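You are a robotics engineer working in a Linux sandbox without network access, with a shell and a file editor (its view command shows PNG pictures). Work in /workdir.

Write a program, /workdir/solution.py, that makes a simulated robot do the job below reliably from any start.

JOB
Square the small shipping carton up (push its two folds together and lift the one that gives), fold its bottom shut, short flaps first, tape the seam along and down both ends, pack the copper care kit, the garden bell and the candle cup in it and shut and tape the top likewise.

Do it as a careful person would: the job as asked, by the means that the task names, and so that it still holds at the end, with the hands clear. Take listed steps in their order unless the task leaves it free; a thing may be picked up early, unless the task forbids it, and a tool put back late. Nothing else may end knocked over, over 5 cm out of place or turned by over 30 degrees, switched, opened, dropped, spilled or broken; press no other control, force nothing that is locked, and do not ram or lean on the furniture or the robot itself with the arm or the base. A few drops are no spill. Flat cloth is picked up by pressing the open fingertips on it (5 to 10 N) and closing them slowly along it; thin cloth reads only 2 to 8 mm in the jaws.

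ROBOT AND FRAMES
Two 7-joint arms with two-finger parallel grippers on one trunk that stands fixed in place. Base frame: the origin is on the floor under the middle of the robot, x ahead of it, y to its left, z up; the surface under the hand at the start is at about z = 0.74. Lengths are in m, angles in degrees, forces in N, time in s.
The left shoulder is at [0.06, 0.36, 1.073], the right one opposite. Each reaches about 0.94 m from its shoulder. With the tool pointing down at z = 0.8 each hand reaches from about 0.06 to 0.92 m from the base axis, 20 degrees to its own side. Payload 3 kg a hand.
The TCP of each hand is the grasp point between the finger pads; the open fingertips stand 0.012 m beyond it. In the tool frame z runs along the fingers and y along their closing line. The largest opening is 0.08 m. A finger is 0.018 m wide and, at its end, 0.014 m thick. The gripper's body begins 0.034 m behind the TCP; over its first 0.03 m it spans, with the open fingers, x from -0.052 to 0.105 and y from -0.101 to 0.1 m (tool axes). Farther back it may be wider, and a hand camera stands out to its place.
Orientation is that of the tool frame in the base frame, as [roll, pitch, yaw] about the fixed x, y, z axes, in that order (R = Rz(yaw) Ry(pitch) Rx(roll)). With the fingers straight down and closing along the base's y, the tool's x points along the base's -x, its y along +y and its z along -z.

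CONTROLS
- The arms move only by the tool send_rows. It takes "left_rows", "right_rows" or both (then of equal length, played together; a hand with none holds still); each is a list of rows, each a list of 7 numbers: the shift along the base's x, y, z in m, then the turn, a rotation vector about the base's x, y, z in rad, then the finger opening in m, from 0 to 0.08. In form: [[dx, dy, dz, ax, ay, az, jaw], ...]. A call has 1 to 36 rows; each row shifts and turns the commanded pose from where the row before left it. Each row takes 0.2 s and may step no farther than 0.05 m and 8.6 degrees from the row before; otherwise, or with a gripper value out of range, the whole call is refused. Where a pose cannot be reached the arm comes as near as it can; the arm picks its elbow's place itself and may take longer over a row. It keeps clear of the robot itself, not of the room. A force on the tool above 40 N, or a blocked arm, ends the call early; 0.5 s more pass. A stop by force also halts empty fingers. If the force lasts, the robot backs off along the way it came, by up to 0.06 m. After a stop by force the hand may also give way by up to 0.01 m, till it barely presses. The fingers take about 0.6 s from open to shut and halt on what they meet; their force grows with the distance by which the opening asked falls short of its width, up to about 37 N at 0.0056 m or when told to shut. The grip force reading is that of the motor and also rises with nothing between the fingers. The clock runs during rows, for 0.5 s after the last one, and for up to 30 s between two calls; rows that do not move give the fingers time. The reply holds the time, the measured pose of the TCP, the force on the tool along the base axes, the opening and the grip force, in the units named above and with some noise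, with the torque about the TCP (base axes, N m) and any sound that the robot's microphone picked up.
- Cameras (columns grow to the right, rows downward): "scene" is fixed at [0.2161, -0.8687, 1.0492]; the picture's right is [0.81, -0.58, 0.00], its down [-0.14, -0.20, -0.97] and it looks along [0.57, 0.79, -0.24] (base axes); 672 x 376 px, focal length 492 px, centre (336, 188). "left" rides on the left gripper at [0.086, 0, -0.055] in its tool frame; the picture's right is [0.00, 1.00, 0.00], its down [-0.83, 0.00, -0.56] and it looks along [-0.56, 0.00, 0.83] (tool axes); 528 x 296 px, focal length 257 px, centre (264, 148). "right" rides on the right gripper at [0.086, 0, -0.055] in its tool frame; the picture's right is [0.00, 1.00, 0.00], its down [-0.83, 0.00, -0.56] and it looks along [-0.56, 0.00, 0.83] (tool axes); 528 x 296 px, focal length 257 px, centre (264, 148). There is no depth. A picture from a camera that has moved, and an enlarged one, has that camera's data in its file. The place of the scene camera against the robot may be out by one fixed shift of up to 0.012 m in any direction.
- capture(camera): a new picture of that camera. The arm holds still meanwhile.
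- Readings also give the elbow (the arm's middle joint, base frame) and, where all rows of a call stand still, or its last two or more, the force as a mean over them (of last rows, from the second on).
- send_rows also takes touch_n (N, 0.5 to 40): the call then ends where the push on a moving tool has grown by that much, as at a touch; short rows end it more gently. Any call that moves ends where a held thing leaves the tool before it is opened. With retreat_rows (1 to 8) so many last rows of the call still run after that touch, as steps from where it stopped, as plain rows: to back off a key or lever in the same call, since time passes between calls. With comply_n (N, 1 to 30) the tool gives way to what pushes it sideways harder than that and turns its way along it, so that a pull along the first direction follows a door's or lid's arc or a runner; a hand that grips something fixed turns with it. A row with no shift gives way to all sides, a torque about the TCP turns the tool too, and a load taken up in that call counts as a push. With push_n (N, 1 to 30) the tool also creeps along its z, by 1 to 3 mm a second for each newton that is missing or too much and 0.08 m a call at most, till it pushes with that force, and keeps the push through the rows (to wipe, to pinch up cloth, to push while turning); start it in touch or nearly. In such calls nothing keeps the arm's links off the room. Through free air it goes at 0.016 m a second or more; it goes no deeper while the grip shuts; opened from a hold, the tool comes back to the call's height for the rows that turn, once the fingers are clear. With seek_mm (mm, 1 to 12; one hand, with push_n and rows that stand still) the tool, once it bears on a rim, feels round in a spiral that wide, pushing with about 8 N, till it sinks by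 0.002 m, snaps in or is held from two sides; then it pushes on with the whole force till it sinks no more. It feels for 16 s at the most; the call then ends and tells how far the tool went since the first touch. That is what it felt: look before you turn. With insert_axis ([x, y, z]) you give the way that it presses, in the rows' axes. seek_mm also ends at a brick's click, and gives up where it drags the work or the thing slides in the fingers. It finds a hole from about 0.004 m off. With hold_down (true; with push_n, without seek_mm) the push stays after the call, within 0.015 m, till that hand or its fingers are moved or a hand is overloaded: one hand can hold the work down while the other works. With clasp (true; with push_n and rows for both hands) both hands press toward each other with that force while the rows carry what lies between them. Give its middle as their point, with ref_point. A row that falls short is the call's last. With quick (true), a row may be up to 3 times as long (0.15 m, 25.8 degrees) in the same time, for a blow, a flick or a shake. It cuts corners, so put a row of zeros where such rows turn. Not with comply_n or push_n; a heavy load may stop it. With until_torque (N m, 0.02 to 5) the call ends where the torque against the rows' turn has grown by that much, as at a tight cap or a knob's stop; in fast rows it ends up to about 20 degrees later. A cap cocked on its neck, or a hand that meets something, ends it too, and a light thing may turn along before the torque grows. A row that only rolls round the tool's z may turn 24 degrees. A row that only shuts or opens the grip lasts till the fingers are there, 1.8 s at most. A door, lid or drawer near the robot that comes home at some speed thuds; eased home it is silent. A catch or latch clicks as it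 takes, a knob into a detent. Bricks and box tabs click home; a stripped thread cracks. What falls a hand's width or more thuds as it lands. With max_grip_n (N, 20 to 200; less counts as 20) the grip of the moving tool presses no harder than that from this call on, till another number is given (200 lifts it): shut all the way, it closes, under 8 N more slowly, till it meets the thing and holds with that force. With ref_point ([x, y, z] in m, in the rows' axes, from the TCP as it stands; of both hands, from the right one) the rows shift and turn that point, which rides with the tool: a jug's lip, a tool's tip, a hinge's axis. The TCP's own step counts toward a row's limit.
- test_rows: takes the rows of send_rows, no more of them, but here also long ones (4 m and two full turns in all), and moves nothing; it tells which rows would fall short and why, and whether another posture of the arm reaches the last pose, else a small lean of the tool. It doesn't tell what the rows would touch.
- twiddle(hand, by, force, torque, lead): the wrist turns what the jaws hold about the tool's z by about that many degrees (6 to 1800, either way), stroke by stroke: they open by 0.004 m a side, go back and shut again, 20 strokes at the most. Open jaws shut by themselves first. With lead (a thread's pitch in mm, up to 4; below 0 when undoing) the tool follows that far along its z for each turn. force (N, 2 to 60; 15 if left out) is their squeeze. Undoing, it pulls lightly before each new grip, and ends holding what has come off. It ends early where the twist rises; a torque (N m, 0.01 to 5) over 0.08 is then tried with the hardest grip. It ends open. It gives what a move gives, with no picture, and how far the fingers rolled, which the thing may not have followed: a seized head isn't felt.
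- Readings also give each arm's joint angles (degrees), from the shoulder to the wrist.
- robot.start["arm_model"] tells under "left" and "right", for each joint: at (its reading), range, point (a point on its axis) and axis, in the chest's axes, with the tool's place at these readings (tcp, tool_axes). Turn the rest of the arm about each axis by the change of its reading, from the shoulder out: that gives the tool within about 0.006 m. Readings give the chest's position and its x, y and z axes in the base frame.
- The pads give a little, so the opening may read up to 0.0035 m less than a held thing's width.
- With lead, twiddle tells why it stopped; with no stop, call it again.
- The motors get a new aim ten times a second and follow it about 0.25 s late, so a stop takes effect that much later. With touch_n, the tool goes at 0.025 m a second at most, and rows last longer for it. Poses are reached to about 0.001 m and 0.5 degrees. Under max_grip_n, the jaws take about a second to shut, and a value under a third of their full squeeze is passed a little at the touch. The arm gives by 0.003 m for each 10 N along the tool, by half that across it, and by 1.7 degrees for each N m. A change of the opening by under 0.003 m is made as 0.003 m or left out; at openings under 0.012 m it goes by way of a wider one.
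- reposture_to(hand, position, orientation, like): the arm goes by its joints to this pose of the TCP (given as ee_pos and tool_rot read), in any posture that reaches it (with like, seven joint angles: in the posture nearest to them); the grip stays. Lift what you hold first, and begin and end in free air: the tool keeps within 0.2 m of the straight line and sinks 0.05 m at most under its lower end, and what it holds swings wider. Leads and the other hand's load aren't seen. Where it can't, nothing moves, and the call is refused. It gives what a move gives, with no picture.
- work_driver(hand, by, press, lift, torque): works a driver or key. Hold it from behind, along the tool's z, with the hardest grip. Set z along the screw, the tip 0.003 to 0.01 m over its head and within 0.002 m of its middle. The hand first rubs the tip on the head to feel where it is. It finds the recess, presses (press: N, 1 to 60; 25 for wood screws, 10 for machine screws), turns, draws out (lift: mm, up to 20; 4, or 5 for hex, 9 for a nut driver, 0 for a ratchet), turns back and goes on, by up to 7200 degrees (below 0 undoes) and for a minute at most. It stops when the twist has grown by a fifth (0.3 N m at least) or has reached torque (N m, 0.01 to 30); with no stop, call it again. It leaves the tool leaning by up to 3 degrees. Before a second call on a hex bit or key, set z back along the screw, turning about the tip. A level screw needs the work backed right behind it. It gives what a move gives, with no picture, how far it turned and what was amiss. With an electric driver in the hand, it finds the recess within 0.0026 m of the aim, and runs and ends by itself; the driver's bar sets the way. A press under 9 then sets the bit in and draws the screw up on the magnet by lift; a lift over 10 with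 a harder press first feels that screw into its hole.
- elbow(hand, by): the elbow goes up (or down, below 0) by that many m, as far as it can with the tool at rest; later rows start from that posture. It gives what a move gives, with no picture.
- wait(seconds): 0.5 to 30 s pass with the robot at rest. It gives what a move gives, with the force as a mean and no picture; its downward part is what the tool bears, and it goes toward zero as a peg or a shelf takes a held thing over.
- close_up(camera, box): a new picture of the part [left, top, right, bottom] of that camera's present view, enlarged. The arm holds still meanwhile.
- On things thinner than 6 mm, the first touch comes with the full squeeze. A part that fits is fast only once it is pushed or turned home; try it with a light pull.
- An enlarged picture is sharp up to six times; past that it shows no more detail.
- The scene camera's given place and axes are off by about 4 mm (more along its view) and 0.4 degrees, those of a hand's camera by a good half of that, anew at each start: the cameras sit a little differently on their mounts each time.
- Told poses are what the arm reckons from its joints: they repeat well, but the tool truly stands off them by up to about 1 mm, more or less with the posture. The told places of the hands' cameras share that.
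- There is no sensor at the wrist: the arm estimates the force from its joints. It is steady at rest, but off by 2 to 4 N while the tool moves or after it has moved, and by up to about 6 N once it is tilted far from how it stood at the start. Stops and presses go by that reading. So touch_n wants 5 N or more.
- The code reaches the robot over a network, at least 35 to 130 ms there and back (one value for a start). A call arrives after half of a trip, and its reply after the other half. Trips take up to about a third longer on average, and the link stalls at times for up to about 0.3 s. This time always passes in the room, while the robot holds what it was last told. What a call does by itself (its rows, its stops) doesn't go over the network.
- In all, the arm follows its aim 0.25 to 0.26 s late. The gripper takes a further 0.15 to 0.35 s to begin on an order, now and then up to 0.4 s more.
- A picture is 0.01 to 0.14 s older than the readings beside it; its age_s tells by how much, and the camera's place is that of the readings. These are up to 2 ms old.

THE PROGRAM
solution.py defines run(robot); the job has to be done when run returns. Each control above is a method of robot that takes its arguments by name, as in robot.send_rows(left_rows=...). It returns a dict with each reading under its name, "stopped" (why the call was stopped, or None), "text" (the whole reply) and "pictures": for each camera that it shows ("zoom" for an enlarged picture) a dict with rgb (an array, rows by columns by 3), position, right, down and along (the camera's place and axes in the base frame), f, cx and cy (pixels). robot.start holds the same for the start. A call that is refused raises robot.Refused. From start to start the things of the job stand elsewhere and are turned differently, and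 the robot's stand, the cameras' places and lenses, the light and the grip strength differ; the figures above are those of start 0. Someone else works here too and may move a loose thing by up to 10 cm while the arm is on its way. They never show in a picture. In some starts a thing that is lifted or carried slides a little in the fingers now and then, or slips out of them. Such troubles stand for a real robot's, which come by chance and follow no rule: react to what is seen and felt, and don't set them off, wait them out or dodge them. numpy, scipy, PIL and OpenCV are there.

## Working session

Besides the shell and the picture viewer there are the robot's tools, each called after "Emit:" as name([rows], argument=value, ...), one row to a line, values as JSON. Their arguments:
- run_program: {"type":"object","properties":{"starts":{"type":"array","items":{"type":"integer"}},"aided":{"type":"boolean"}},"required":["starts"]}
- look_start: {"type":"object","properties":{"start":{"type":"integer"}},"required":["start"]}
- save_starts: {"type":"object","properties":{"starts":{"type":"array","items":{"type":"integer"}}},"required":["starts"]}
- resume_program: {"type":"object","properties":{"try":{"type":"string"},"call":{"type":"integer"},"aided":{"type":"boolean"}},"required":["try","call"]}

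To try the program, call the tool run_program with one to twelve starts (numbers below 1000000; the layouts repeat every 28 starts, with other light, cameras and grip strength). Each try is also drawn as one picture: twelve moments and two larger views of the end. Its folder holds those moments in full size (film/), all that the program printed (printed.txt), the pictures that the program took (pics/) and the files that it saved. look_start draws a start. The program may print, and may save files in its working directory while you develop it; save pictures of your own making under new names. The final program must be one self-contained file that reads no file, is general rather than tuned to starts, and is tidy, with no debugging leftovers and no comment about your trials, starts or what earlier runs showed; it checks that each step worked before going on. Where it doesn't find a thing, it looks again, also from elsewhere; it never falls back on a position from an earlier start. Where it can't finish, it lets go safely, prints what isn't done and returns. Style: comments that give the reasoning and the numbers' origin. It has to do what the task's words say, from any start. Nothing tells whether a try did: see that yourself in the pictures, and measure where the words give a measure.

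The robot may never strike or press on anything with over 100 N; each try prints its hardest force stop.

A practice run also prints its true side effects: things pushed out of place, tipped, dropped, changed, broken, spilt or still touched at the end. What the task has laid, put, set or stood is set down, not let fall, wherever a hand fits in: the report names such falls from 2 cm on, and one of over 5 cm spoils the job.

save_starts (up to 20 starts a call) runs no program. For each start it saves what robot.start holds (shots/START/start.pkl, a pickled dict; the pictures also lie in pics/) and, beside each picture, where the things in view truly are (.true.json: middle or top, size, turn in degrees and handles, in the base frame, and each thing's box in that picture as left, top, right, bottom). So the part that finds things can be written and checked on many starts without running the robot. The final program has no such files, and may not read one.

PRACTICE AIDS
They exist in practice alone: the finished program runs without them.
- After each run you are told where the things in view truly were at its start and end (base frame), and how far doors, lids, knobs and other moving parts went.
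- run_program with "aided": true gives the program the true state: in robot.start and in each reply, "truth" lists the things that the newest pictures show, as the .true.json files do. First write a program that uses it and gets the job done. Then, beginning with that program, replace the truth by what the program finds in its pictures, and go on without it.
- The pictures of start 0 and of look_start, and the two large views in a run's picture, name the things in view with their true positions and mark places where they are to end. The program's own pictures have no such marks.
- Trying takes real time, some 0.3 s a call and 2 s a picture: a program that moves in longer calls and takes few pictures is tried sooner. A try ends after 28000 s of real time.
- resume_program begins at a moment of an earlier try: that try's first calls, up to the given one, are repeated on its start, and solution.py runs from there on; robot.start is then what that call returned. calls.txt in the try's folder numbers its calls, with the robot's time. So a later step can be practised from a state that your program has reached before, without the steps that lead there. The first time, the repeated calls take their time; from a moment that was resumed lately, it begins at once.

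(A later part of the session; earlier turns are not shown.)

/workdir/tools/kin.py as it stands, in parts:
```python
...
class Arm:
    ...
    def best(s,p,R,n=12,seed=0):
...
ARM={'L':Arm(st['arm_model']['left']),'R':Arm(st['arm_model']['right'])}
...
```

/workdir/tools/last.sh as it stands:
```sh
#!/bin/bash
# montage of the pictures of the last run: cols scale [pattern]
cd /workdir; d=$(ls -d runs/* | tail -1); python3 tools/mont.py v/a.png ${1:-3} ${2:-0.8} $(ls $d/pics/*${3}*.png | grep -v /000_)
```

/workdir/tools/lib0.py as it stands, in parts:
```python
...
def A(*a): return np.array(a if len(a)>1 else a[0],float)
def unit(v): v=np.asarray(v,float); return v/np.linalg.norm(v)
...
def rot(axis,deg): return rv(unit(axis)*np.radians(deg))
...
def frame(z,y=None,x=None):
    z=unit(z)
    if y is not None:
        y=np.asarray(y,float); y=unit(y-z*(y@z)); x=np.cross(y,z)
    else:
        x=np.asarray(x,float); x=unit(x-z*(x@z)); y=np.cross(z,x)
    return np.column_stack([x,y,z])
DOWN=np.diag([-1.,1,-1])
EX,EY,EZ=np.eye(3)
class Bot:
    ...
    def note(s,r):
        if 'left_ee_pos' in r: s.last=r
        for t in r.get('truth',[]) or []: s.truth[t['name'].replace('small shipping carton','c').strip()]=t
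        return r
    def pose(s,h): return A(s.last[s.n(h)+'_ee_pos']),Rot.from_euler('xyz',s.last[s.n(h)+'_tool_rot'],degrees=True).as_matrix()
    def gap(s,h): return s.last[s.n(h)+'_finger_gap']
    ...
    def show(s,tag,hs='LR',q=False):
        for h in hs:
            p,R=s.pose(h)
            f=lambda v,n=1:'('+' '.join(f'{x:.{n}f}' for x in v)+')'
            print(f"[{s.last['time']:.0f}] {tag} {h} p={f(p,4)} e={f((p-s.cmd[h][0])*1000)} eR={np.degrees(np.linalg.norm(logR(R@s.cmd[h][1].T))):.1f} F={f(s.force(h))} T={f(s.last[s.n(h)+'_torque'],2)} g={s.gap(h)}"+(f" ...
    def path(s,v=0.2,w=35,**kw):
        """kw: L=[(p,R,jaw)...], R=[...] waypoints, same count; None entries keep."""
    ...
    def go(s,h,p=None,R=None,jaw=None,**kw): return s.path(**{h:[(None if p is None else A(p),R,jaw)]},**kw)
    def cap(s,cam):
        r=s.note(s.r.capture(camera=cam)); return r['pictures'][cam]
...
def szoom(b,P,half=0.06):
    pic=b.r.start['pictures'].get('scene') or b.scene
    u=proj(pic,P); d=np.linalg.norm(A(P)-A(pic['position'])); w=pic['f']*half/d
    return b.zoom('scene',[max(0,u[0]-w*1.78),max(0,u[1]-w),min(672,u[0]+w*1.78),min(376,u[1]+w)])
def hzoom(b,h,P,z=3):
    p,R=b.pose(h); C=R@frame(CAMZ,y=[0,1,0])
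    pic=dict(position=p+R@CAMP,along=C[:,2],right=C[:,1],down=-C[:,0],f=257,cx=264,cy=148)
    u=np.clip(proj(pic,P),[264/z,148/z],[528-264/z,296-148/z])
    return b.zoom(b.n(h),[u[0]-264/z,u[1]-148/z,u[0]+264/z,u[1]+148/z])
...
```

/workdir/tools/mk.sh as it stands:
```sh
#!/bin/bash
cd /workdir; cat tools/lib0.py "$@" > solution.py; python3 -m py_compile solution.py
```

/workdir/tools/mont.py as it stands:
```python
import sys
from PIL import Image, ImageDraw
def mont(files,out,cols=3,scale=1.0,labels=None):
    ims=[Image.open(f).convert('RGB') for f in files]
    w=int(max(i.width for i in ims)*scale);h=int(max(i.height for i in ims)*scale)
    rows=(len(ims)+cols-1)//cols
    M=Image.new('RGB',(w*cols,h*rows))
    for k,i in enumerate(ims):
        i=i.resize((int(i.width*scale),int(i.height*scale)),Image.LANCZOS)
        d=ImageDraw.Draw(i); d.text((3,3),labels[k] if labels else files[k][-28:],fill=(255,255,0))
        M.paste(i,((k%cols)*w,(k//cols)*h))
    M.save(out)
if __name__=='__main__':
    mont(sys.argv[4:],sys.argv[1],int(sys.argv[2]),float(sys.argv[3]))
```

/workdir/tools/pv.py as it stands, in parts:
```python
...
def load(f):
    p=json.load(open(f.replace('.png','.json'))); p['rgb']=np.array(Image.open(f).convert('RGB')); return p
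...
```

```bash
cd /workdir; cat ex/e6.py; echo ------; cat ex/e7.py; echo ------; cat ex/e8.py; echo -----; cat tools/kin.py; echo ----; cat tools/pv.py
```

```text
def run(robot):
    b=Bot(robot)
    c=A(b.truth['c']['centre']); c[2]=0.74; yaw=b.truth['c']['yaw']
    a=rot(EZ,yaw+90)@EX; l=np.cross(EZ,a)
    def P(x,y,z): return c+a*x+l*y+EZ*z
    tip=A(-0.009,0,0.012)
    def tcp(p,R): return p-R@tip
    RL=rot(a,-5)@frame(-EZ,x=l); RR=rot(a,5)@frame(-EZ,x=-l)
    b.path(L=[(tcp(P(0,0.125,0.08),RL),RL,0.05)],R=[(tcp(P(0,-0.275,0.08),RR),RR,0.05)])
    b.path(L=[(tcp(P(0,0.115,0.0019),RL),RL)],R=[(tcp(P(0,-0.265,0.0098),RR),RR)],v=0.08)
    b.path(L=[(tcp(P(0,0.102,0.0019),RL),)],R=[(tcp(P(0,-0.252,0.0098),RR),)],v=0.02); b.show('push')
    def C(th,pre=0,dz=0): t=np.radians(th); return P(0,-0.11-0.15*np.cos(t)+pre,0.0036+0.001+0.15*np.sin(t)+dz)
    b.path(L=[(tcp(P(0,0.102+k,0.0019),RL),) for k in (0,0,.004,.008,.012)],R=[(tcp(C(th,pre),RR),) for th,pre in ((5,.008),(10,.006),(15,.003),(20,.001),(30,0.0))],v=0.04); b.show('30'); cstate(b,'30',only='wall')
    b.cap('left'); b.cap('right')
    RL2=rot(a,-33)@frame(-EZ,x=l)
    tl=A(0.009,0,0.012)
    b.go('L',P(0,0.121,0.0005)-RL2@tl,RL2,v=0.03); b.show('lean'); cstate(b,'lean',only='wall')
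    def rel(th):
        p=b.cmd['R'][0].copy()
        b.go('R',p-l*0.06+EZ*0.03,v=0.05); cstate(b,'rel',only='wall')
        b.note(robot.wait(seconds=10)); cstate(b,'rel10',only='wall')
        b.go('R',p-l*0.06+EZ*0.0,v=0.05)
    for th in (45,60,75,90):
        b.go('R',tcp(C(th,-0.002,-0.004),RR),v=0.05); b.show(th,'R'); cstate(b,th,only='wall')
    rel(90)
------
def run(robot):
    b=Bot(robot)
    c=A(b.truth['c']['centre']); c[2]=0.74
    du=0.035
    pick_gun(b,du)
    roller=DOWN@A(0.2368-du,-0.0324,0)
    b.go('R',A(0.6,-0.42,1.05))
    Rv=frame(EY,x=EZ)
    b.go('R',A(0.65,-0.25,1.05),Rv); b.show('vert','R',True)
    RL=rot(EX,-25)@frame(-EZ,x=EY)
    b.go('L',c+[0.0,0.02,0.08],RL,0.05); b.go('L',c+[0,0.02,0.018],v=0.05); b.show('hold','L')
    def put(P,R,**k): return b.go('R',P-R@roller,R,**k)
    zs=0.7524+0.012
    P=A(c[0]+0.05,c[1]-0.15,zs)
    put(P+EZ*0.02,Rv); b.note(robot.wait(seconds=0.5)); b.show('above','R',True); szoom(b,P,0.06)
    for dz in (0.002,0,-0.002):
        put(P+EZ*dz,Rv,v=0.02); b.show(dz,'R')
    szoom(b,P,0.06)
    for dy in (0.01,0.03,0.06,0.10):
        put(P+EZ*dz-EX*dy,Rv,v=0.03); b.show(dy,'R')
    szoom(b,P-EX*0.05,0.06); hzoom(b,'L',P-EX*0.08)
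    Q=P-EX*0.1
    for dz in (0.005,0.015,0.03,0.06):
        put(Q+EZ*dz,Rv,v=0.03); b.show(dz,'R'); szoom(b,Q,0.06)
------
def run(robot):
    b=Bot(robot)
    pic=robot.start['pictures']['scene']; o=A(pic['position'])
    P=A(0.55,-0.33,1.0)
    d=unit((P-o)*[1,1,0])
    for R in (frame(-EZ,y=d),frame(-EZ,x=-d)):
        b.go('R',P,R,0.04); szoom(b,P+EZ*0.08,0.12); szoom(b,P+EZ*0.015,0.04); print(b.pose('R'))
    b.go('R',P,DOWN,0.04)
    for du,dz in ((0.035,0),(0.035,-0.008),(0.02,-0.013)):
        b.go('R',A(0.65,-0.5,0.98),DOWN,0.05); b.cap('right')
        t=b.truth['red tape gun']; H=A(t['handles'][0]); u=unit(A(t['centre'])-H); u=rot(EZ,-np.degrees(np.arctan2(18,94)))@u
        G=frame(EZ,x=u); R=G@DOWN; p=H+u*du+EZ*dz
        b.path(R=[(p+EZ*0.08,R),(p,)],v=0.15); b.show('at','R'); b.go('R',jaw=0.0); print(b.last['right_grip_force'])
        szoom(b,p,0.05)
        r=b.go('R',p+EZ*0.1,v=0.06); b.show('up','R'); b.cap('right'); print(b.truth['red tape gun'])
        b.path(R=[(p+EZ*0.15,),(p+EZ*0.1,)],v=0.25); b.cap('right'); print(b.truth['red tape gun'])
        szoom(b,p+EZ*0.1,0.07)
        b.go('R',p,v=0.06); b.go('R',jaw=0.05); b.go('R',p+EZ*0.1)
-----
import numpy as np,pickle
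from scipy.spatial.transform import Rotation as Rot
from scipy.optimize import least_squares
def rod(a,t):
    x,y,z=a;K=np.array([[0,-z,y],[z,0,-x],[-y,x,0]]);return np.eye(3)+np.sin(t)*K+(1-np.cos(t))*K@K
class Arm:
    def __init__(s,m,chest=(0,0,1.073)):
        s.at=np.radians(m['at']);s.lim=np.radians(m['range']);s.pt=np.array(m['point'])+chest
        s.ax=np.array(m['axis']);s.ax/=np.linalg.norm(s.ax,axis=1)[:,None]
        s.tcp=np.array(m['tcp'])+chest;s.R=Rot.from_matrix(np.array(m['tool_axes']).T).as_matrix()
    def fk(s,q):
        R=np.eye(3);t=np.zeros(3);P=[];Ax=[]
        for i in range(7):
            P.append(R@s.pt[i]+t);Ax.append(R@s.ax[i])
            Ri=rod(s.ax[i],q[i]-s.at[i]);t=R@(s.pt[i]-Ri@s.pt[i])+t;R=R@Ri
        return R@s.tcp+t,R@s.R,np.array(P),np.array(Ax)
    def ik(s,p,R,q0,it=60,null=0.1):
        q=q0.copy();mid=s.lim.mean(1);half=(s.lim[:,1]-s.lim[:,0])/2
        for k in range(it):
            pp,RR,P,Ax=s.fk(q)
            e=np.r_[p-pp,0.3*Rot.from_matrix(R@RR.T).as_rotvec()]
            if np.linalg.norm(e)<2e-4 and k>3:break
            J=np.vstack([np.cross(Ax,pp-P).T,0.3*Ax.T])
            Jp=J.T@np.linalg.inv(J@J.T+1e-4*np.eye(6))
            u=(q-mid)/half
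            dq=Jp@e+(np.eye(7)-Jp@J)@(-null*u**5)
            n=np.abs(dq).max()
            if n>0.3:dq*=0.3/n
            q=np.clip(q+dq,s.lim[:,0]+0.01,s.lim[:,1]-0.01)
        return q,np.linalg.norm(e)
    def best(s,p,R,n=12,seed=0):
        rng=np.random.default_rng(seed);out=[]
        for k in range(n):
            q0=s.at if k==0 else s.at+rng.normal(0,1,7)*[.5,.4,.7,.4,1.2,.7,1.5]
            q0=np.clip(q0,s.lim[:,0]+.1,s.lim[:,1]-.1)
            q,e=s.ik(p,R,q0)
            if e<1e-3:
                m=np.minimum(q-s.lim[:,0],s.lim[:,1]-q).min();out.append((np.degrees(m),np.degrees(q)))
        out.sort(key=lambda x:-x[0]);return out
st=pickle.load(open('/workdir/shots/0/start.pkl','rb'))
ARM={'L':Arm(st['arm_model']['left']),'R':Arm(st['arm_model']['right'])}
if __name__=='__main__':
    np.set_printoptions(precision=4,suppress=True)
    print(ARM['R'].fk(np.radians([-19.4,38.4,-7,85.2,4.5,57.2,-28.5]))[:2])
    for h in 'LR':
        print(ARM[h].fk(np.radians([0,0,0,90,0,90,0])))
----
import json,numpy as np
from PIL import Image
np.set_printoptions(precision=4,suppress=True,linewidth=160)
def load(f):
    p=json.load(open(f.replace('.png','.json'))); p['rgb']=np.array(Image.open(f).convert('RGB')); return p
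def ray(p,u,v):
    d=np.array(p['along'])+np.array(p['right'])*(u-p['cx'])/p['f']+np.array(p['down'])*(v-p['cy'])/p['f']; return d/np.linalg.norm(d)
def onz(p,u,v,z):
    d=ray(p,u,v);o=np.array(p['position']);return o+d*(z-o[2])/d[2]
def proj(pic,P):
    d=np.asarray(P,float)-np.array(pic['position']); z=d@np.array(pic['along'])
    return np.stack([pic['cx']+pic['f']*(d@np.array(pic['right']))/z,pic['cy']+pic['f']*(d@np.array(pic['down']))/z],-1)
def tri(obs):
    M=np.zeros((3,3));b=np.zeros(3)
    for p,u,v in obs:
        d=ray(p,u,v);Q=np.eye(3)-np.outer(d,d);M+=Q;b+=Q@np.array(p['position'])
    return np.linalg.solve(M,b)
```

View /workdir/start0/pics/000_scene.png

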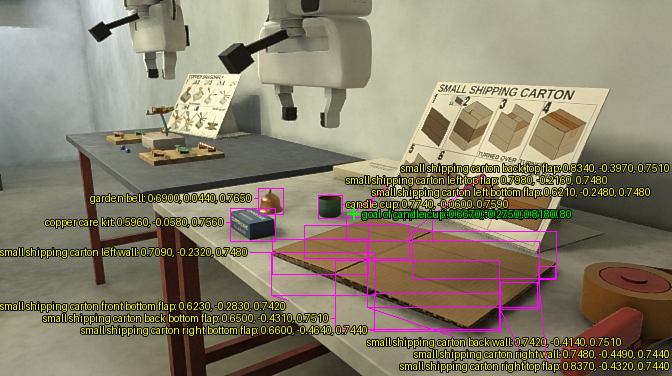

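```bash
cd /workdir; for d in runs/00[3-6]* runs/016* runs/017*; do echo $d; ls $d/pics | grep png | tr '\n' ' '; echo; done; ls v; python3 - <<'E'
import json
t=json.load(open('shots/20/pics/000_scene.true.json'))
for x in (t if isinstance(t,list) else t['things']): print(x)
E
```

```text
runs/003_start0
000_left.png 000_right.png 000_scene.png 001_zoom.png 002_zoom.png 003_zoom.png 004_zoom.png 005_zoom.png 006_zoom.png 008_right.png 009_zoom.png 011_zoom.png 
runs/004_start0
000_left.png 000_right.png 000_scene.png 002_right.png 003_zoom.png 005_right.png 006_zoom.png 009_right.png 010_zoom.png 012_right.png 013_zoom.png 016_right.png 017_zoom.png 019_right.png 022_right.png 023_zoom.png 025_right.png 026_zoom.png 
runs/005_start0
000_left.png 000_right.png 000_scene.png 002_right.png 007_right.png 010_zoom.png 012_zoom.png 014_zoom.png 017_zoom.png 019_zoom.png 022_zoom.png 024_zoom.png 027_zoom.png 029_zoom.png 031_zoom.png 
runs/006_start0
000_left.png 000_right.png 000_scene.png 010_left.png 011_zoom.png 013_left.png 014_zoom.png 017_left.png 018_zoom.png 020_left.png 021_zoom.png 023_left.png 024_zoom.png 
runs/016_start20
000_left.png 000_right.png 000_scene.png 002_right.png 016_zoom.png 020_zoom.png 026_zoom.png 027_zoom.png 029_zoom.png 032_zoom.png 034_zoom.png 036_zoom.png 
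runs/017_start20
000_left.png 000_right.png 000_scene.png 002_zoom.png 003_zoom.png 006_zoom.png 007_zoom.png 010_right.png 014_zoom.png 016_right.png 019_right.png 020_zoom.png 026_right.png 030_zoom.png 032_right.png 034_right.png 035_zoom.png 041_right.png 045_zoom.png 047_right.png 050_right.png 051_zoom.png 
a.png
{'name': 'small shipping carton', 'centre': [0.69, -0.075, 0.742], 'size': [0.22, 0.111, 0.004], 'yaw': -90.0, 'tilt': 0, 'foot_top_z': [0.74, 0.743]}
{'name': 'copper care kit', 'centre': [0.715, 0.345, 0.756], 'size': [0.092, 0.05, 0.032], 'yaw': 86.0, 'tilt': 0, 'foot_top_z': [0.74, 0.772], 'box': [225, 158, 260, 184]}
{'name': 'small shipping carton inside', 'top': [0.64, -0.075, 0.818], 'size': [0.208, 0.138], 'yaw': -90.0}
{'name': 'garden bell', 'centre': [0.826, 0.197, 0.765], 'size': [0.053, 0.053, 0.051], 'yaw': -48.0, 'tilt': 0, 'foot_top_z': [0.74, 0.791], 'box': [303, 165, 325, 189]}
{'name': 'candle cup', 'centre': [0.55, 0.226, 0.759], 'size': [0.049, 0.048, 0.038], 'yaw': -122.0, 'tilt': 0, 'foot_top_z': [0.74, 0.778], 'box': [180, 187, 207, 212]}
{'name': 'small shipping carton back bottom flap', 'centre': [0.596, -0.225, 0.751], 'handles': [[0.566, -0.261, 0.751]], 'moves': 'turns', 'axis': [0.0, -1.0, 0.0], 'pivot': [0.634, -0.225, 0.751], 'now': 0.0, 'shut_open': [90.0, 0.0], 'box': [280, 258, 413, 348]}
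{'name': 'small shipping carton right bottom flap', 'centre': [0.6, -0.26, 0.744], 'handles': [[0.57, -0.236, 0.744]], 'moves': 'turns', 'axis': [0.0, 1.0, -0.03], 'pivot': [0.638, -0.26, 0.744], 'now': -0.0, 'shut_open': [90.0, 0.0], 'box': [307, 297, 414, 350]}
{'name': 'small shipping carton front bottom flap', 'centre': [0.596, -0.075, 0.742], 'handles': [[0.566, -0.039, 0.742]], 'moves': 'turns', 'axis': [0.0, 1.0, 0.0], 'pivot': [0.634, -0.075, 0.742], 'now': 0.0, 'shut_open': [90.0, 0.0], 'box': [239, 240, 316, 298]}
{'name': 'small shipping carton back wall', 'centre': [0.69, -0.225, 0.751], 'moves': 'turns', 'axis': [-1.0, 0.0, 0.0], 'pivot': [0.69, -0.335, 0.749], 'now': 178.0, 'shut_open': [90.0, 0.0], 'box': [319, 239, 473, 327]}
{'name': 'small shipping carton left bottom flap', 'centre': [0.6, -0.04, 0.748], 'handles': [[0.57, -0.064, 0.749]], 'moves': 'turns', 'axis': [0.0, -1.0, 0.03], 'pivot': [0.638, -0.04, 0.748], 'now': 0.0, 'shut_open': [90.0, 0.0], 'box': [241, 228, 321, 271]}
{'name': 'small shipping carton right wall', 'centre': [0.69, -0.26, 0.744], 'moves': 'turns', 'axis': [-1.0, 0.0, 0.0], 'pivot': [0.69, -0.185, 0.743], 'now': 2.0, 'shut_open': [90.0, 0.0], 'box': [415, 300, 471, 328]}
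{'name': 'small shipping carton left wall', 'centre': [0.69, -0.04, 0.748], 'moves': 'turns', 'axis': [-1.0, 0.0, 0.0], 'pivot': [0.69, -0.115, 0.749], 'now': 2.0, 'shut_open': [90.0, 0.0], 'box': [277, 214, 371, 257]}
{'name': 'small shipping carton back top flap', 'centre': [0.784, -0.225, 0.751], 'handles': [[0.814, -0.225, 0.751]], 'moves': 'turns', 'axis': [0.0, 1.0, 0.0], 'pivot': [0.746, -0.225, 0.751], 'now': 0.0, 'shut_open': [90.0, 0.0], 'box': [374, 229, 504, 296]}
{'name': 'small shipping carton right top flap', 'centre': [0.78, -0.26, 0.744], 'handles': [[0.81, -0.26, 0.744]], 'moves': 'turns', 'axis': [0.0, -1.0, 0.03], 'pivot': [0.742, -0.26, 0.744], 'now': -0.0, 'shut_open': [90.0, 0.0], 'box': [473, 282, 502, 298]}
{'name': 'small shipping carton front top flap', 'centre': [0.784, -0.075, 0.742], 'handles': [[0.814, -0.075, 0.742]], 'moves': 'turns', 'axis': [0.0, -1.0, 0.0], 'pivot': [0.746, -0.075, 0.742], 'now': 0.0, 'shut_open': [90.0, 0.0]}
{'name': 'small shipping carton left top flap', 'centre': [0.78, -0.04, 0.748], 'handles': [[0.81, -0.04, 0.748]], 'moves': 'turns', 'axis': [0.0, 1.0, -0.03], 'pivot': [0.742, -0.04, 0.748], 'now': 0.0, 'shut_open': [90.0, 0.0], 'box': [324, 205, 402, 239]}
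```

```bash
cd /workdir; python3 tools/mont.py v/a.png 3 0.9 runs/004_start0/pics/{002_right,005_right,009_right,012_right,016_right,022_right}.png runs/005_start0/pics/{010,017,024}_zoom.png runs/017_start20/pics/{020,045,051}_zoom.png
```

```text
(no output)
```

View /workdir/v/a.png

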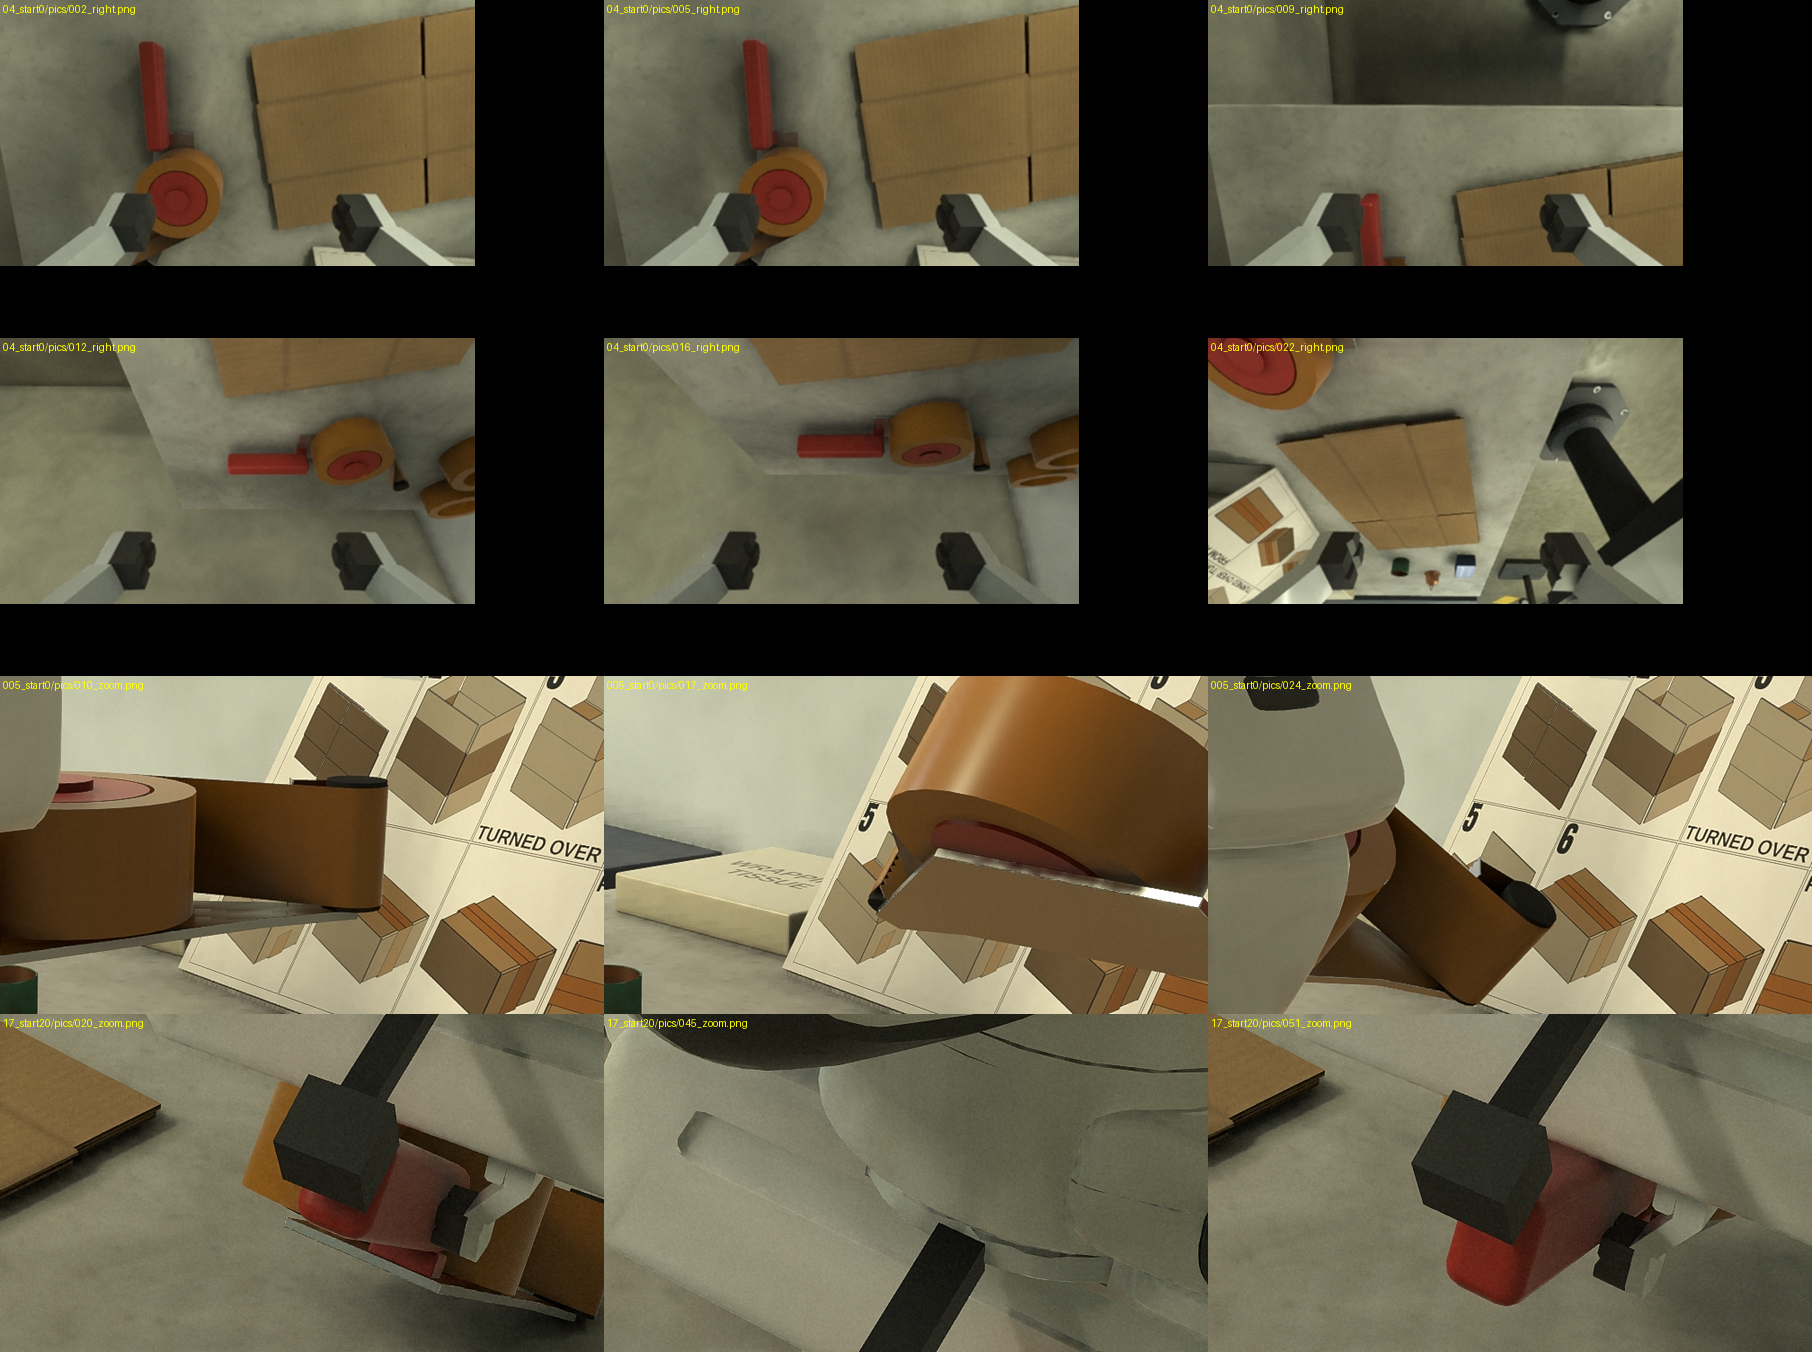

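```bash
cd /workdir; cat > tools/k1.py <<'E'
import sys; sys.path.insert(0,'tools')
from kin import *
from lib0 import *
def grip(phi,side,du=0.04,w=-0.005):
    # tool pose in gun frame
    z=A(np.sin(np.radians(phi)),0,-np.cos(np.radians(phi)))
    return A(du,0,w),frame(z,x=A(side,0,0))
ROLLER=A(0.2368,-0.0324,0)
def tool(G,roller,g):
    return roller+G@(g[0]-ROLLER),G@g[1]
def fmt(o): return 'none' if not o else f'{o[0][0]:.0f} '+str(np.round(o[0][1]).astype(int))
for side,phi in ((1,26),(-1,12)):
    g=grip(phi,side); print('side',side)
    for H,yaw in (((0.61,-0.48),-7),((0.70,-0.70),19),((0.62,-0.6),5)):
        G=rot(EZ,yaw); print(' pick',H,fmt(ARM['R'].best(A(*H,0.769)+G@g[0],G@g[1])))
    for psi in (0,-30,-60,-90):
        c=A(0.70,-0.2,0.926); t=rot(EZ,psi)@EX
        for s,dz,th in ((0.122,-0.05,-45),(0.122,-0.05,0),(0.11,0.012,0),(0,0.012,20),(-0.11,0.012,45),(-0.122,-0.05,60),(-0.122,-0.05,90)):
            u=t*np.sin(np.radians(th))-EZ*np.cos(np.radians(th)); w=np.cross(t,EZ)
            G=frame(w,x=u); p,R=tool(G,c+t*s+EZ*dz,g)
            print('  ',psi,s,th,p.round(2),fmt(ARM['R'].best(p,R,n=8)))
E
python3 tools/k1.py; python3 -c "
import pickle;s=pickle.load(open('shots/0/start.pkl','rb'));print(s['arm_model']['right']['range'],s['arm_model']['left']['range'])"
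```

```text
side 1
 pick (0.61, -0.48) 28 [  5  41  -9 114  96   3  91]
 pick (0.7, -0.7) 32 [ -4  62 -31  81  74  43  87]
 pick (0.62, -0.6) 34 [  7  47 -27 108  89  25  85]
   0 0.122 -45 [ 0.98 -0.2   0.99] none
   0 0.122 0 [ 0.85 -0.2   1.07] 34 [ -6  60  12  40  54  84 -98]
   0 0.11 0 [ 0.84 -0.2   1.13] 36 [ -5  54   8  42  57  87 -95]
   0 0 20 [ 0.66 -0.2   1.13] 62 [  65   21  -73  112   87   86 -139]
   0 -0.11 45 [ 0.47 -0.2   1.1 ] 19 [  29  -28  -23  155   84   51 -173]
   0 -0.122 60 [ 0.42 -0.2   1.  ] 13 [  91  -63 -113  158 -101  -20  -63]
   0 -0.122 90 [ 0.38 -0.2   0.91] 5 [-19   8  13 169 110  87  92]
   -30 0.122 -45 [ 0.95 -0.34  0.99] none
   -30 0.122 0 [ 0.84 -0.27  1.07] 67 [  -1   32   -1   86   77   55 -107]
   -30 0.11 0 [ 0.83 -0.27  1.13] 72 [  -1   27   -2   86   74   56 -102]
   -30 0 20 [ 0.67 -0.18  1.13] 51 [  37    0  -24  123   94   34 -135]
   -30 -0.11 45 [ 0.51 -0.08  1.1 ] 3 [  99  -41  -71  141 -161   17   75]
   -30 -0.122 60 [ 0.46 -0.06  1.  ] none
   -30 -0.122 90 [ 0.43 -0.04  0.91] 1 [-44  55  66 159 163  80  42]
   -60 0.122 -45 [ 0.85 -0.44  0.99] 57 [-13  42  -4  83  91  61 -73]
   -60 0.122 0 [ 0.78 -0.33  1.07] 59 [   1   17    1  107  102   26 -116]
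   -60 0.11 0 [ 0.78 -0.32  1.13] 57 [   2   12    0  108   92   24 -105]
   -60 0 20 [ 0.69 -0.17  1.13] 23 [ -58   21   74  112 -138    5   96]
   -60 -0.11 45 [ 0.59 -0.    1.1 ] 36 [ -34    7   72  125 -124   33   83]
   -60 -0.122 60 [0.57 0.04 1.  ] 35 [  12   16   35  127 -129   55   80]
   -60 -0.122 90 [0.54 0.08 0.91] 30 [  30   35   26  123 -134   83   62]
   -90 0.122 -45 [ 0.7  -0.48  0.99] 43 [ -66   26   55  120  121   26 -109]
   -90 0.122 0 [ 0.7  -0.35  1.07] 15 [ -80   37   82  122 -136   22  104]
   -90 0.11 0 [ 0.7  -0.34  1.13] 14 [ -83   22   84  118 -124   12  105]
   -90 0 20 [ 0.7  -0.16  1.13] 29 [  -8    6   27  116 -101   27   90]
   -90 -0.11 45 [0.7  0.03 1.1 ] 52 [  13   28   33   96 -100   65   67]
   -90 -0.122 60 [0.7  0.08 1.  ] 57 [  33   42   17   86 -101   72   61]
   -90 -0.122 90 [0.7  0.12 0.91] 36 [  44   63    9   68 -106   83   40]
side -1
 pick (0.61, -0.48) 51 [-44  43  27 117 -52  18  31]
 pick (0.7, -0.7) 42 [-28  57   1  79  13  36 -56]
 pick (0.62, -0.6) 54 [ -8  43 -12 109  37  21 -55]
   0 0.122 -45 [ 0.98 -0.2   0.99] none
   0 0.122 0 [ 0.85 -0.2   1.07] 37 [-6 62 10 43 70 87 76]
   0 0.11 0 [ 0.84 -0.2   1.13] 41 [  4  55 -15  47  89  95  78]
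   0 0 20 [ 0.66 -0.2   1.13] 63 [ 12  13 -16 111  84  85  37]
   0 -0.11 45 [ 0.47 -0.2   1.1 ] 23 [-16 -17  12 151  89  84   1]
   0 -0.122 60 [ 0.42 -0.2   1.  ] 13 [ 34 -12 -38 161  90  75 -32]
   0 -0.122 90 [ 0.38 -0.2   0.91] 12 [-66  20  55 162  88  74 -83]
   -30 0.122 -45 [ 0.95 -0.34  0.99] none
   -30 0.122 0 [ 0.84 -0.27  1.07] 59 [-9 34  7 88 90 59 60]
   -30 0.11 0 [ 0.83 -0.27  1.13] 53 [-4 28  1 89 90 61 66]
   -30 0 20 [ 0.67 -0.18  1.13] 49 [-20   2  29 125 107  49  31]
   -30 -0.11 45 [ 0.51 -0.08  1.1 ] 24 [ -8 -21  34 150 140  46  -7]
   -30 -0.122 60 [ 0.46 -0.06  1.  ] 6 [ 55  -8 -24 156 158  54 -52]
   -30 -0.122 90 [ 0.43 -0.04  0.91] 1 [ -7  17  40 159 163  79 -98]
   -60 0.122 -45 [ 0.85 -0.44  0.99] 28 [-28  41  17  90 101  50  91]
   -60 0.122 0 [ 0.78 -0.33  1.07] 43 [-31  21  33 109 121  31  36]
   -60 0.11 0 [ 0.78 -0.32  1.13] 49 [-43  18  48 108 115  24  43]
   -60 0 20 [ 0.69 -0.17  1.13] 9 [ 74   4 -57 120 155  23   4]
   -60 -0.11 45 [ 0.59 -0.    1.1 ] 11 [  -8    3   44  127 -153   33  -69]
   -60 -0.122 60 [0.57 0.04 1.  ] 13 [   5   17   39  130 -151   55  -87]
   -60 -0.122 90 [0.54 0.08 0.91] 14 [  28   31   22  127 -150   75 -111]
   -90 0.122 -45 [ 0.7  -0.48  0.99] 17 [-21  16   6 126 147  47  64]
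   -90 0.122 0 [ 0.7  -0.35  1.07] none
   -90 0.11 0 [ 0.7  -0.34  1.13] none
   -90 0 20 [ 0.7  -0.16  1.13] 33 [ -11    6   31  118 -131   32  -63]
   -90 -0.11 45 [0.7  0.03 1.1 ] 48 [  16   24   26  103 -116   57 -100]
   -90 -0.122 60 [0.7  0.08 1.  ] 46 [  28   38   19   95 -118   66 -109]
   -90 -0.122 90 [0.7  0.12 0.91] 44 [  41   55    9   81 -118   73 -132]
[[-164.0, 164.0], [-99.0, 99.0], [-164.0, 164.0], [6.0, 174.0], [-164.0, 164.0], [-33.0, 179.0], [-209.0, 119.0]] [[-164.0, 164.0], [-99.0, 99.0], [-164.0, 164.0], [6.0, 174.0], [-164.0, 164.0], [-33.0, 179.0], [-209.0, 119.0]]
```

```bash
cd /workdir; cat >> tools/lib0.py <<'E'
ROLLER=A(0.2368,-0.0324,0)
def grip(phi=26,du=0.04,w=-0.005):
    return A(du,0,w),frame(A(np.sin(np.radians(phi)),0,-np.cos(np.radians(phi))),x=EX)
def gunG(t,th):
    "gun axes: travel along -t, nose tilted th toward +t"
    return frame(np.cross(t,EZ),x=t*np.sin(np.radians(th))-EZ*np.cos(np.radians(th)))
def gtool(G,roller,g): return roller+G@(g[0]-ROLLER),G@g[1]
def gunrep(b,g,tag='',cam='right'):
    if cam: b.truth.pop('red tape gun',None); b.cap(cam)
    t=b.truth.get('red tape gun')
    if not t: print('gun unseen'); return
    p,R=b.pose('R'); G=R@g[1].T; o=p-G@g[0]
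    print(' gun',tag,'H',(G.T@(A(t['handles'][0])-o)*1000).round(1),'C',(G.T@(A(t['centre'])-o)*1000).round(1),t.get('yaw'),t.get('tilt'),'gap',b.gap('R'),b.last['right_grip_force'])
def pick2(b,g):
    b.go('R',A(0.65,-0.5,0.98),DOWN,0.05); b.cap('right')
    t=b.truth['red tape gun']; H=A(t['handles'][0]); u=unit(A(t['centre'])-H); u=rot(EZ,-np.degrees(np.arctan2(18,94)))@u
    G=frame(EZ,x=u); R=G@g[1]; p=H+G@g[0]
    q=b.q('R'); b.go('R',R=rot(EZ,-90)@DOWN,w=42); 
    if b.q('R')[6]>q[6]: b.go('R',R=DOWN,w=42); b.go('R',R=rot(EZ,90)@DOWN,w=42)
    b.go('R',p+EZ*0.1,R,w=42); b.show('pre','R',True)
    b.go('R',p+EZ*0.01,v=0.15); b.go('R',p,v=0.03); b.show('at','R'); b.go('R',jaw=0.0); b.show('shut','R'); gunrep(b,g,'shut')
    b.go('R',p+EZ*0.12,v=0.06); gunrep(b,g,'up')
    return p,R
E
cat > ex/e9.py <<'E'
def run(robot):
    b=Bot(robot)
    c=A(b.truth['c']['centre']); c[2]=0.74
    g=grip()
    p,R=pick2(b,g)
    szoom(b,p+EZ*0.12,0.08)
    b.go('R',A(0.66,-0.42,1.07))
    t=EX; G=gunG(t,0)
    zs=0.7524+0.012
    P=A(c[0]+0.06,c[1]-0.15,zs)
    def put(P,G,**k): return b.go('R',*gtool(G,P,g),**k)
    put(P+EZ*0.1,G); b.show('vert','R',True); gunrep(b,g,'vert')
    RL=rot(EX,-30)@frame(-EZ,x=EY)
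    b.go('L',c+[0.0,0.02,0.08],RL,0.05); b.go('L',c+[0,0.02,0.017],v=0.05); b.show('hold','L')
    put(P+EZ*0.02,G); b.note(robot.wait(seconds=0.5)); b.show('above','R',True); b.cap('left'); hzoom(b,'L',P)
    for dz in (0.002,0,-0.002):
        put(P+EZ*dz,G,v=0.02); b.show(dz,'R')
    hzoom(b,'L',P)
    for dy in (0.01,0.03,0.06,0.10):
        put(P+EZ*dz-EX*dy,G,v=0.03); b.show(dy,'R')
    gunrep(b,g,'drawn'); hzoom(b,'L',P-EX*0.06,2)
    Q=P-EX*0.1
    for dz in (0.005,0.015,0.03,0.06):
        put(Q+EZ*dz,G,v=0.03); b.show(dz,'R'); hzoom(b,'L',Q+EX*0.03,2)
    print(b.truth.keys())
E
tools/mk.sh ex/e9.py
```

```text
(no output)
```

Emit:
run_program(starts=[20], aided=true)

```text
start 20: the program ran to its end; ended at 50 s after 40 calls; force stops 0; side effects: ship carton left is still touched; ship gun is still touched; picture: runs/018_start20/film.png
truly, at the start (base frame, m): small shipping carton middle [0.69, -0.075, 0.742], turned -90.0 degrees; copper care kit middle [0.715, 0.345, 0.756], turned 86.0 degrees; small shipping carton inside top [0.64, -0.075, 0.818], turned -90.0 degrees; garden bell middle [0.826, 0.197, 0.765], turned -48.0 degrees; candle cup middle [0.55, 0.226, 0.759], turned -122.0 degrees; small shipping carton back bottom flap middle [0.596, -0.225, 0.751], turned to 0.0 degrees (shut 90.0, open 0.0); small shipping carton right bottom flap middle [0.6, -0.26, 0.744], turned to -0.0 degrees (shut 90.0, open 0.0); small shipping carton front bottom flap middle [0.596, -0.075, 0.742], turned to 0.0 degrees (shut 90.0, open 0.0); small shipping carton back wall middle [0.69, -0.225, 0.751], turned to 178.0 degrees (shut 90.0, open 0.0); small shipping carton left bottom flap middle [0.6, -0.04, 0.748], turned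 to 0.0 degrees (shut 90.0, open 0.0); small shipping carton right wall middle [0.69, -0.26, 0.744], turned to 2.0 degrees (shut 90.0, open 0.0); small shipping carton left wall middle [0.69, -0.04, 0.748], turned to 2.0 degrees (shut 90.0, open 0.0); small shipping carton back top flap middle [0.784, -0.225, 0.751], turned to 0.0 degrees (shut 90.0, open 0.0); small shipping carton right top flap middle [0.78, -0.26, 0.744], turned to -0.0 degrees (shut 90.0, open 0.0); small shipping carton front top flap middle [0.784, -0.075, 0.742], turned to 0.0 degrees (shut 90.0, open 0.0); small shipping carton left top flap middle [0.78, -0.04, 0.748], turned to 0.0 degrees (shut 90.0, open 0.0)
truly, at the end (base frame, m): copper care kit middle [0.715, 0.345, 0.756], turned 86.0 degrees; small shipping carton inside top [0.641, -0.075, 0.818], turned -90.0 degrees; candle cup middle [0.55, 0.226, 0.759], turned -122.0 degrees; small shipping carton left wall middle [0.691, -0.04, 0.748], turned to 2.0 degrees (shut 90.0, open 0.0); red tape gun middle [0.7, -0.224, 0.969], turned -83.0 degrees; small shipping carton left top flap middle [0.781, -0.04, 0.748], turned to 0.0 degrees (shut 90.0, open 0.0); small shipping carton left bottom flap middle [0.601, -0.04, 0.748], turned to 0.0 degrees (shut 90.0, open 0.0); small shipping carton front bottom flap middle [0.597, -0.075, 0.742], turned to 0.0 degrees (shut 90.0, open 0.0); small shipping carton back wall middle [0.691, -0.225, 0.751], turned to 178.0 degrees (shut 90.0, open 0.0); small shipping carton back top flap middle [0.785, -0.225, 0.751], turned to 0.0 degrees (shut 90.0, open 0.0); small shipping carton back bottom flap middle [0.597, -0.225, 0.751], turned to 0.0 degrees (shut 90.0, open 0.0); small shipping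 carton right wall middle [0.691, -0.261, 0.744], turned to 2.0 degrees (shut 90.0, open 0.0); small shipping carton right top flap middle [0.781, -0.261, 0.744], turned to -0.0 degrees (shut 90.0, open 0.0); small shipping carton right bottom flap middle [0.601, -0.26, 0.744], turned to -0.0 degrees (shut 90.0, open 0.0); carton leaflet middle [1.029, -0.15, 0.873], turned -90.0 degrees
truly, parts that move: small shipping carton back bottom flap turns from 90 (shut) to 0 (open) degrees: 0 at the start, 0 to 0 on the way, 0 at the end; small shipping carton right bottom flap turns from 90 (shut) to 0 (open) degrees: -0 at the start, -0 to -0 on the way, -0 at the end; small shipping carton front bottom flap turns from 90 (shut) to 0 (open) degrees: 0 at the start, 0 to 0 on the way, 0 at the end; small shipping carton back wall turns from 90 (shut) to 0 (open) degrees: 178 at the start, 178 to 178 on the way, 178 at the end; small shipping carton left bottom flap turns from 90 (shut) to 0 (open) degrees: 0 at the start, 0 to 0 on the way, 0 at the end; small shipping carton right wall turns from 90 (shut) to 0 (open) degrees: 2 at the start, 2 to 2 on the way, 2 at the end; small shipping carton left wall turns from 90 (shut) to 0 (open) degrees: 2 at the start, 2 to 2 on the way, 2 at the end; small shipping carton back top flap turns from 90 (shut) to 0 (open) degrees: 0 at the start, 0 to 0 on the way, 0 at the end
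eR=0.3 F=(1.3 1.2 -0.1) T=(-0.26 0.12 -0.27) g=0.05 q=(-50 32 32 123 -14 6 -201)
[16] at R p=(0.6742 -0.5330 0.7662) e=(-0.3 -0.6 2.2) eR=0.4 F=(0.0 1.2 4.7) T=(-0.07 0.34 -0.09) g=0.05
[18] shut R p=(0.6740 -0.5325 0.7660) e=(-0.5 -0.1 2.0) eR=0.4 F=(0.7 1.6 2.5) T=(-0.29 0.14 -0.22) g=0.022
 gun shut H [ 0.4 -0.  -3.3] C [93.6 17.9 -0.6] 10.0 1 gap 0.022 24.9
 gun up H [ 0.2  0.3 -3.7] C [93.3 17.3 -0.7] 10.0 2 gap 0.022 24.5
[27] vert R p=(0.7824 -0.2205 1.0614) e=(-0.0 -0.5 0.2) eR=0.5 F=(0.8 1.7 -3.0) T=(-0.20 0.25 -0.49) g=0.022 q=(-40 52 57 80 25 64 -99)
 gun vert H [ 0.4 -0.1 -3.6] C [93.5 17.1 -0.3] -78.0 88 gap 0.022 24.6
[33] hold L p=(0.6913 -0.0552 0.7653) e=(1.3 -0.2 8.3) eR=0.2 F=(-6.6 4.6 16.5) T=(-0.42 0.02 0.23) g=0.05
[35] above R p=(0.7826 -0.2208 0.9816) e=(0.2 -0.8 0.4) eR=0.3 F=(1.2 1.1 -2.3) T=(-0.08 -0.06 -0.32) g=0.022 q=(-38 58 54 82 24 60 -104)
[36] 0.002 R p=(0.7822 -0.2201 0.9644) e=(-0.2 -0.1 1.2) eR=0.3 F=(1.7 2.0 -1.1) T=(-0.35 0.00 -0.20) g=0.022
[37] 0 R p=(0.7824 -0.2204 0.9618) e=(0.0 -0.4 0.6) eR=0.3 F=(1.8 2.7 -1.0) T=(-0.28 0.01 -0.15) g=0.022
[38] -0.002 R p=(0.7823 -0.2202 0.9602) e=(-0.1 -0.2 1.0) eR=0.3 F=(2.2 2.3 -1.2) T=(-0.28 0.13 -0.22) g=0.022
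[39] 0.01 R p=(0.7722 -0.2211 0.9604) e=(-0.2 -1.1 1.2) eR=0.3 F=(2.4 1.4 -3.0) T=(-0.05 0.13 -0.22) g=0.022
[41] 0.03 R p=(0.7528 -0.2211 0.9598) e=(0.4 -1.1 0.6) eR=0.3 F=(2.6 1.9 -2.1) T=(-0.18 0.15 -0.31) g=0.022
[42] 0.06 R p=(0.7229 -0.2207 0.9600) e=(0.5 -0.7 0.8) eR=0.3 F=(2.6 2.2 -3.1) T=(0.02 0.08 -0.22) g=0.022
[44] 0.1 R p=(0.6822 -0.2210 0.9601) e=(-0.2 -1.0 0.9) eR=0.3 F=(3.2 1.2 -3.0) T=(-0.06 0.16 -0.24) g=0.022
 gun drawn H [ 0.1 -0.1 -4.1] C [93.2 17.6 -0.8] -83.0 88 gap 0.022 24.7
[45] 0.005 R p=(0.6827 -0.2206 0.9666) e=(0.3 -0.6 0.4) eR=0.3 F=(3.0 1.4 -4.3) T=(-0.02 0.11 -0.20) g=0.022
[47] 0.015 R p=(0.6821 -0.2204 0.9765) e=(-0.3 -0.4 0.3) eR=0.3 F=(1.0 1.8 -2.8) T=(-0.11 -0.07 -0.40) g=0.022
[48] 0.03 R p=(0.6823 -0.2210 0.9919) e=(-0.1 -1.0 0.7) eR=0.3 F=(1.8 1.5 -4.3) T=(-0.10 -0.02 -0.34) g=0.022
[50] 0.06 R p=(0.6826 -0.2200 1.0221) e=(0.2 -0.0 0.9) eR=0.3 F=(2.1 2.0 -4.2) T=(-0.16 0.05 -0.20) g=0.022
dict_keys(['c', 'copper care kit', 'c inside', 'garden bell', 'candle cup', 'c back bottom flap', 'c right bottom flap', 'c front bottom flap', 'c back wall', 'c left bottom flap', 'c right wall', 'c left wall', 'c back top flap', 'c right top flap', 'c front top flap', 'c left top flap', 'packing tape roll', 'carton leaflet', 'red tape gun'])
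```

```bash
cd /workdir; tools/last.sh 3 0.9 _zoom
```

```text
(no output)
```

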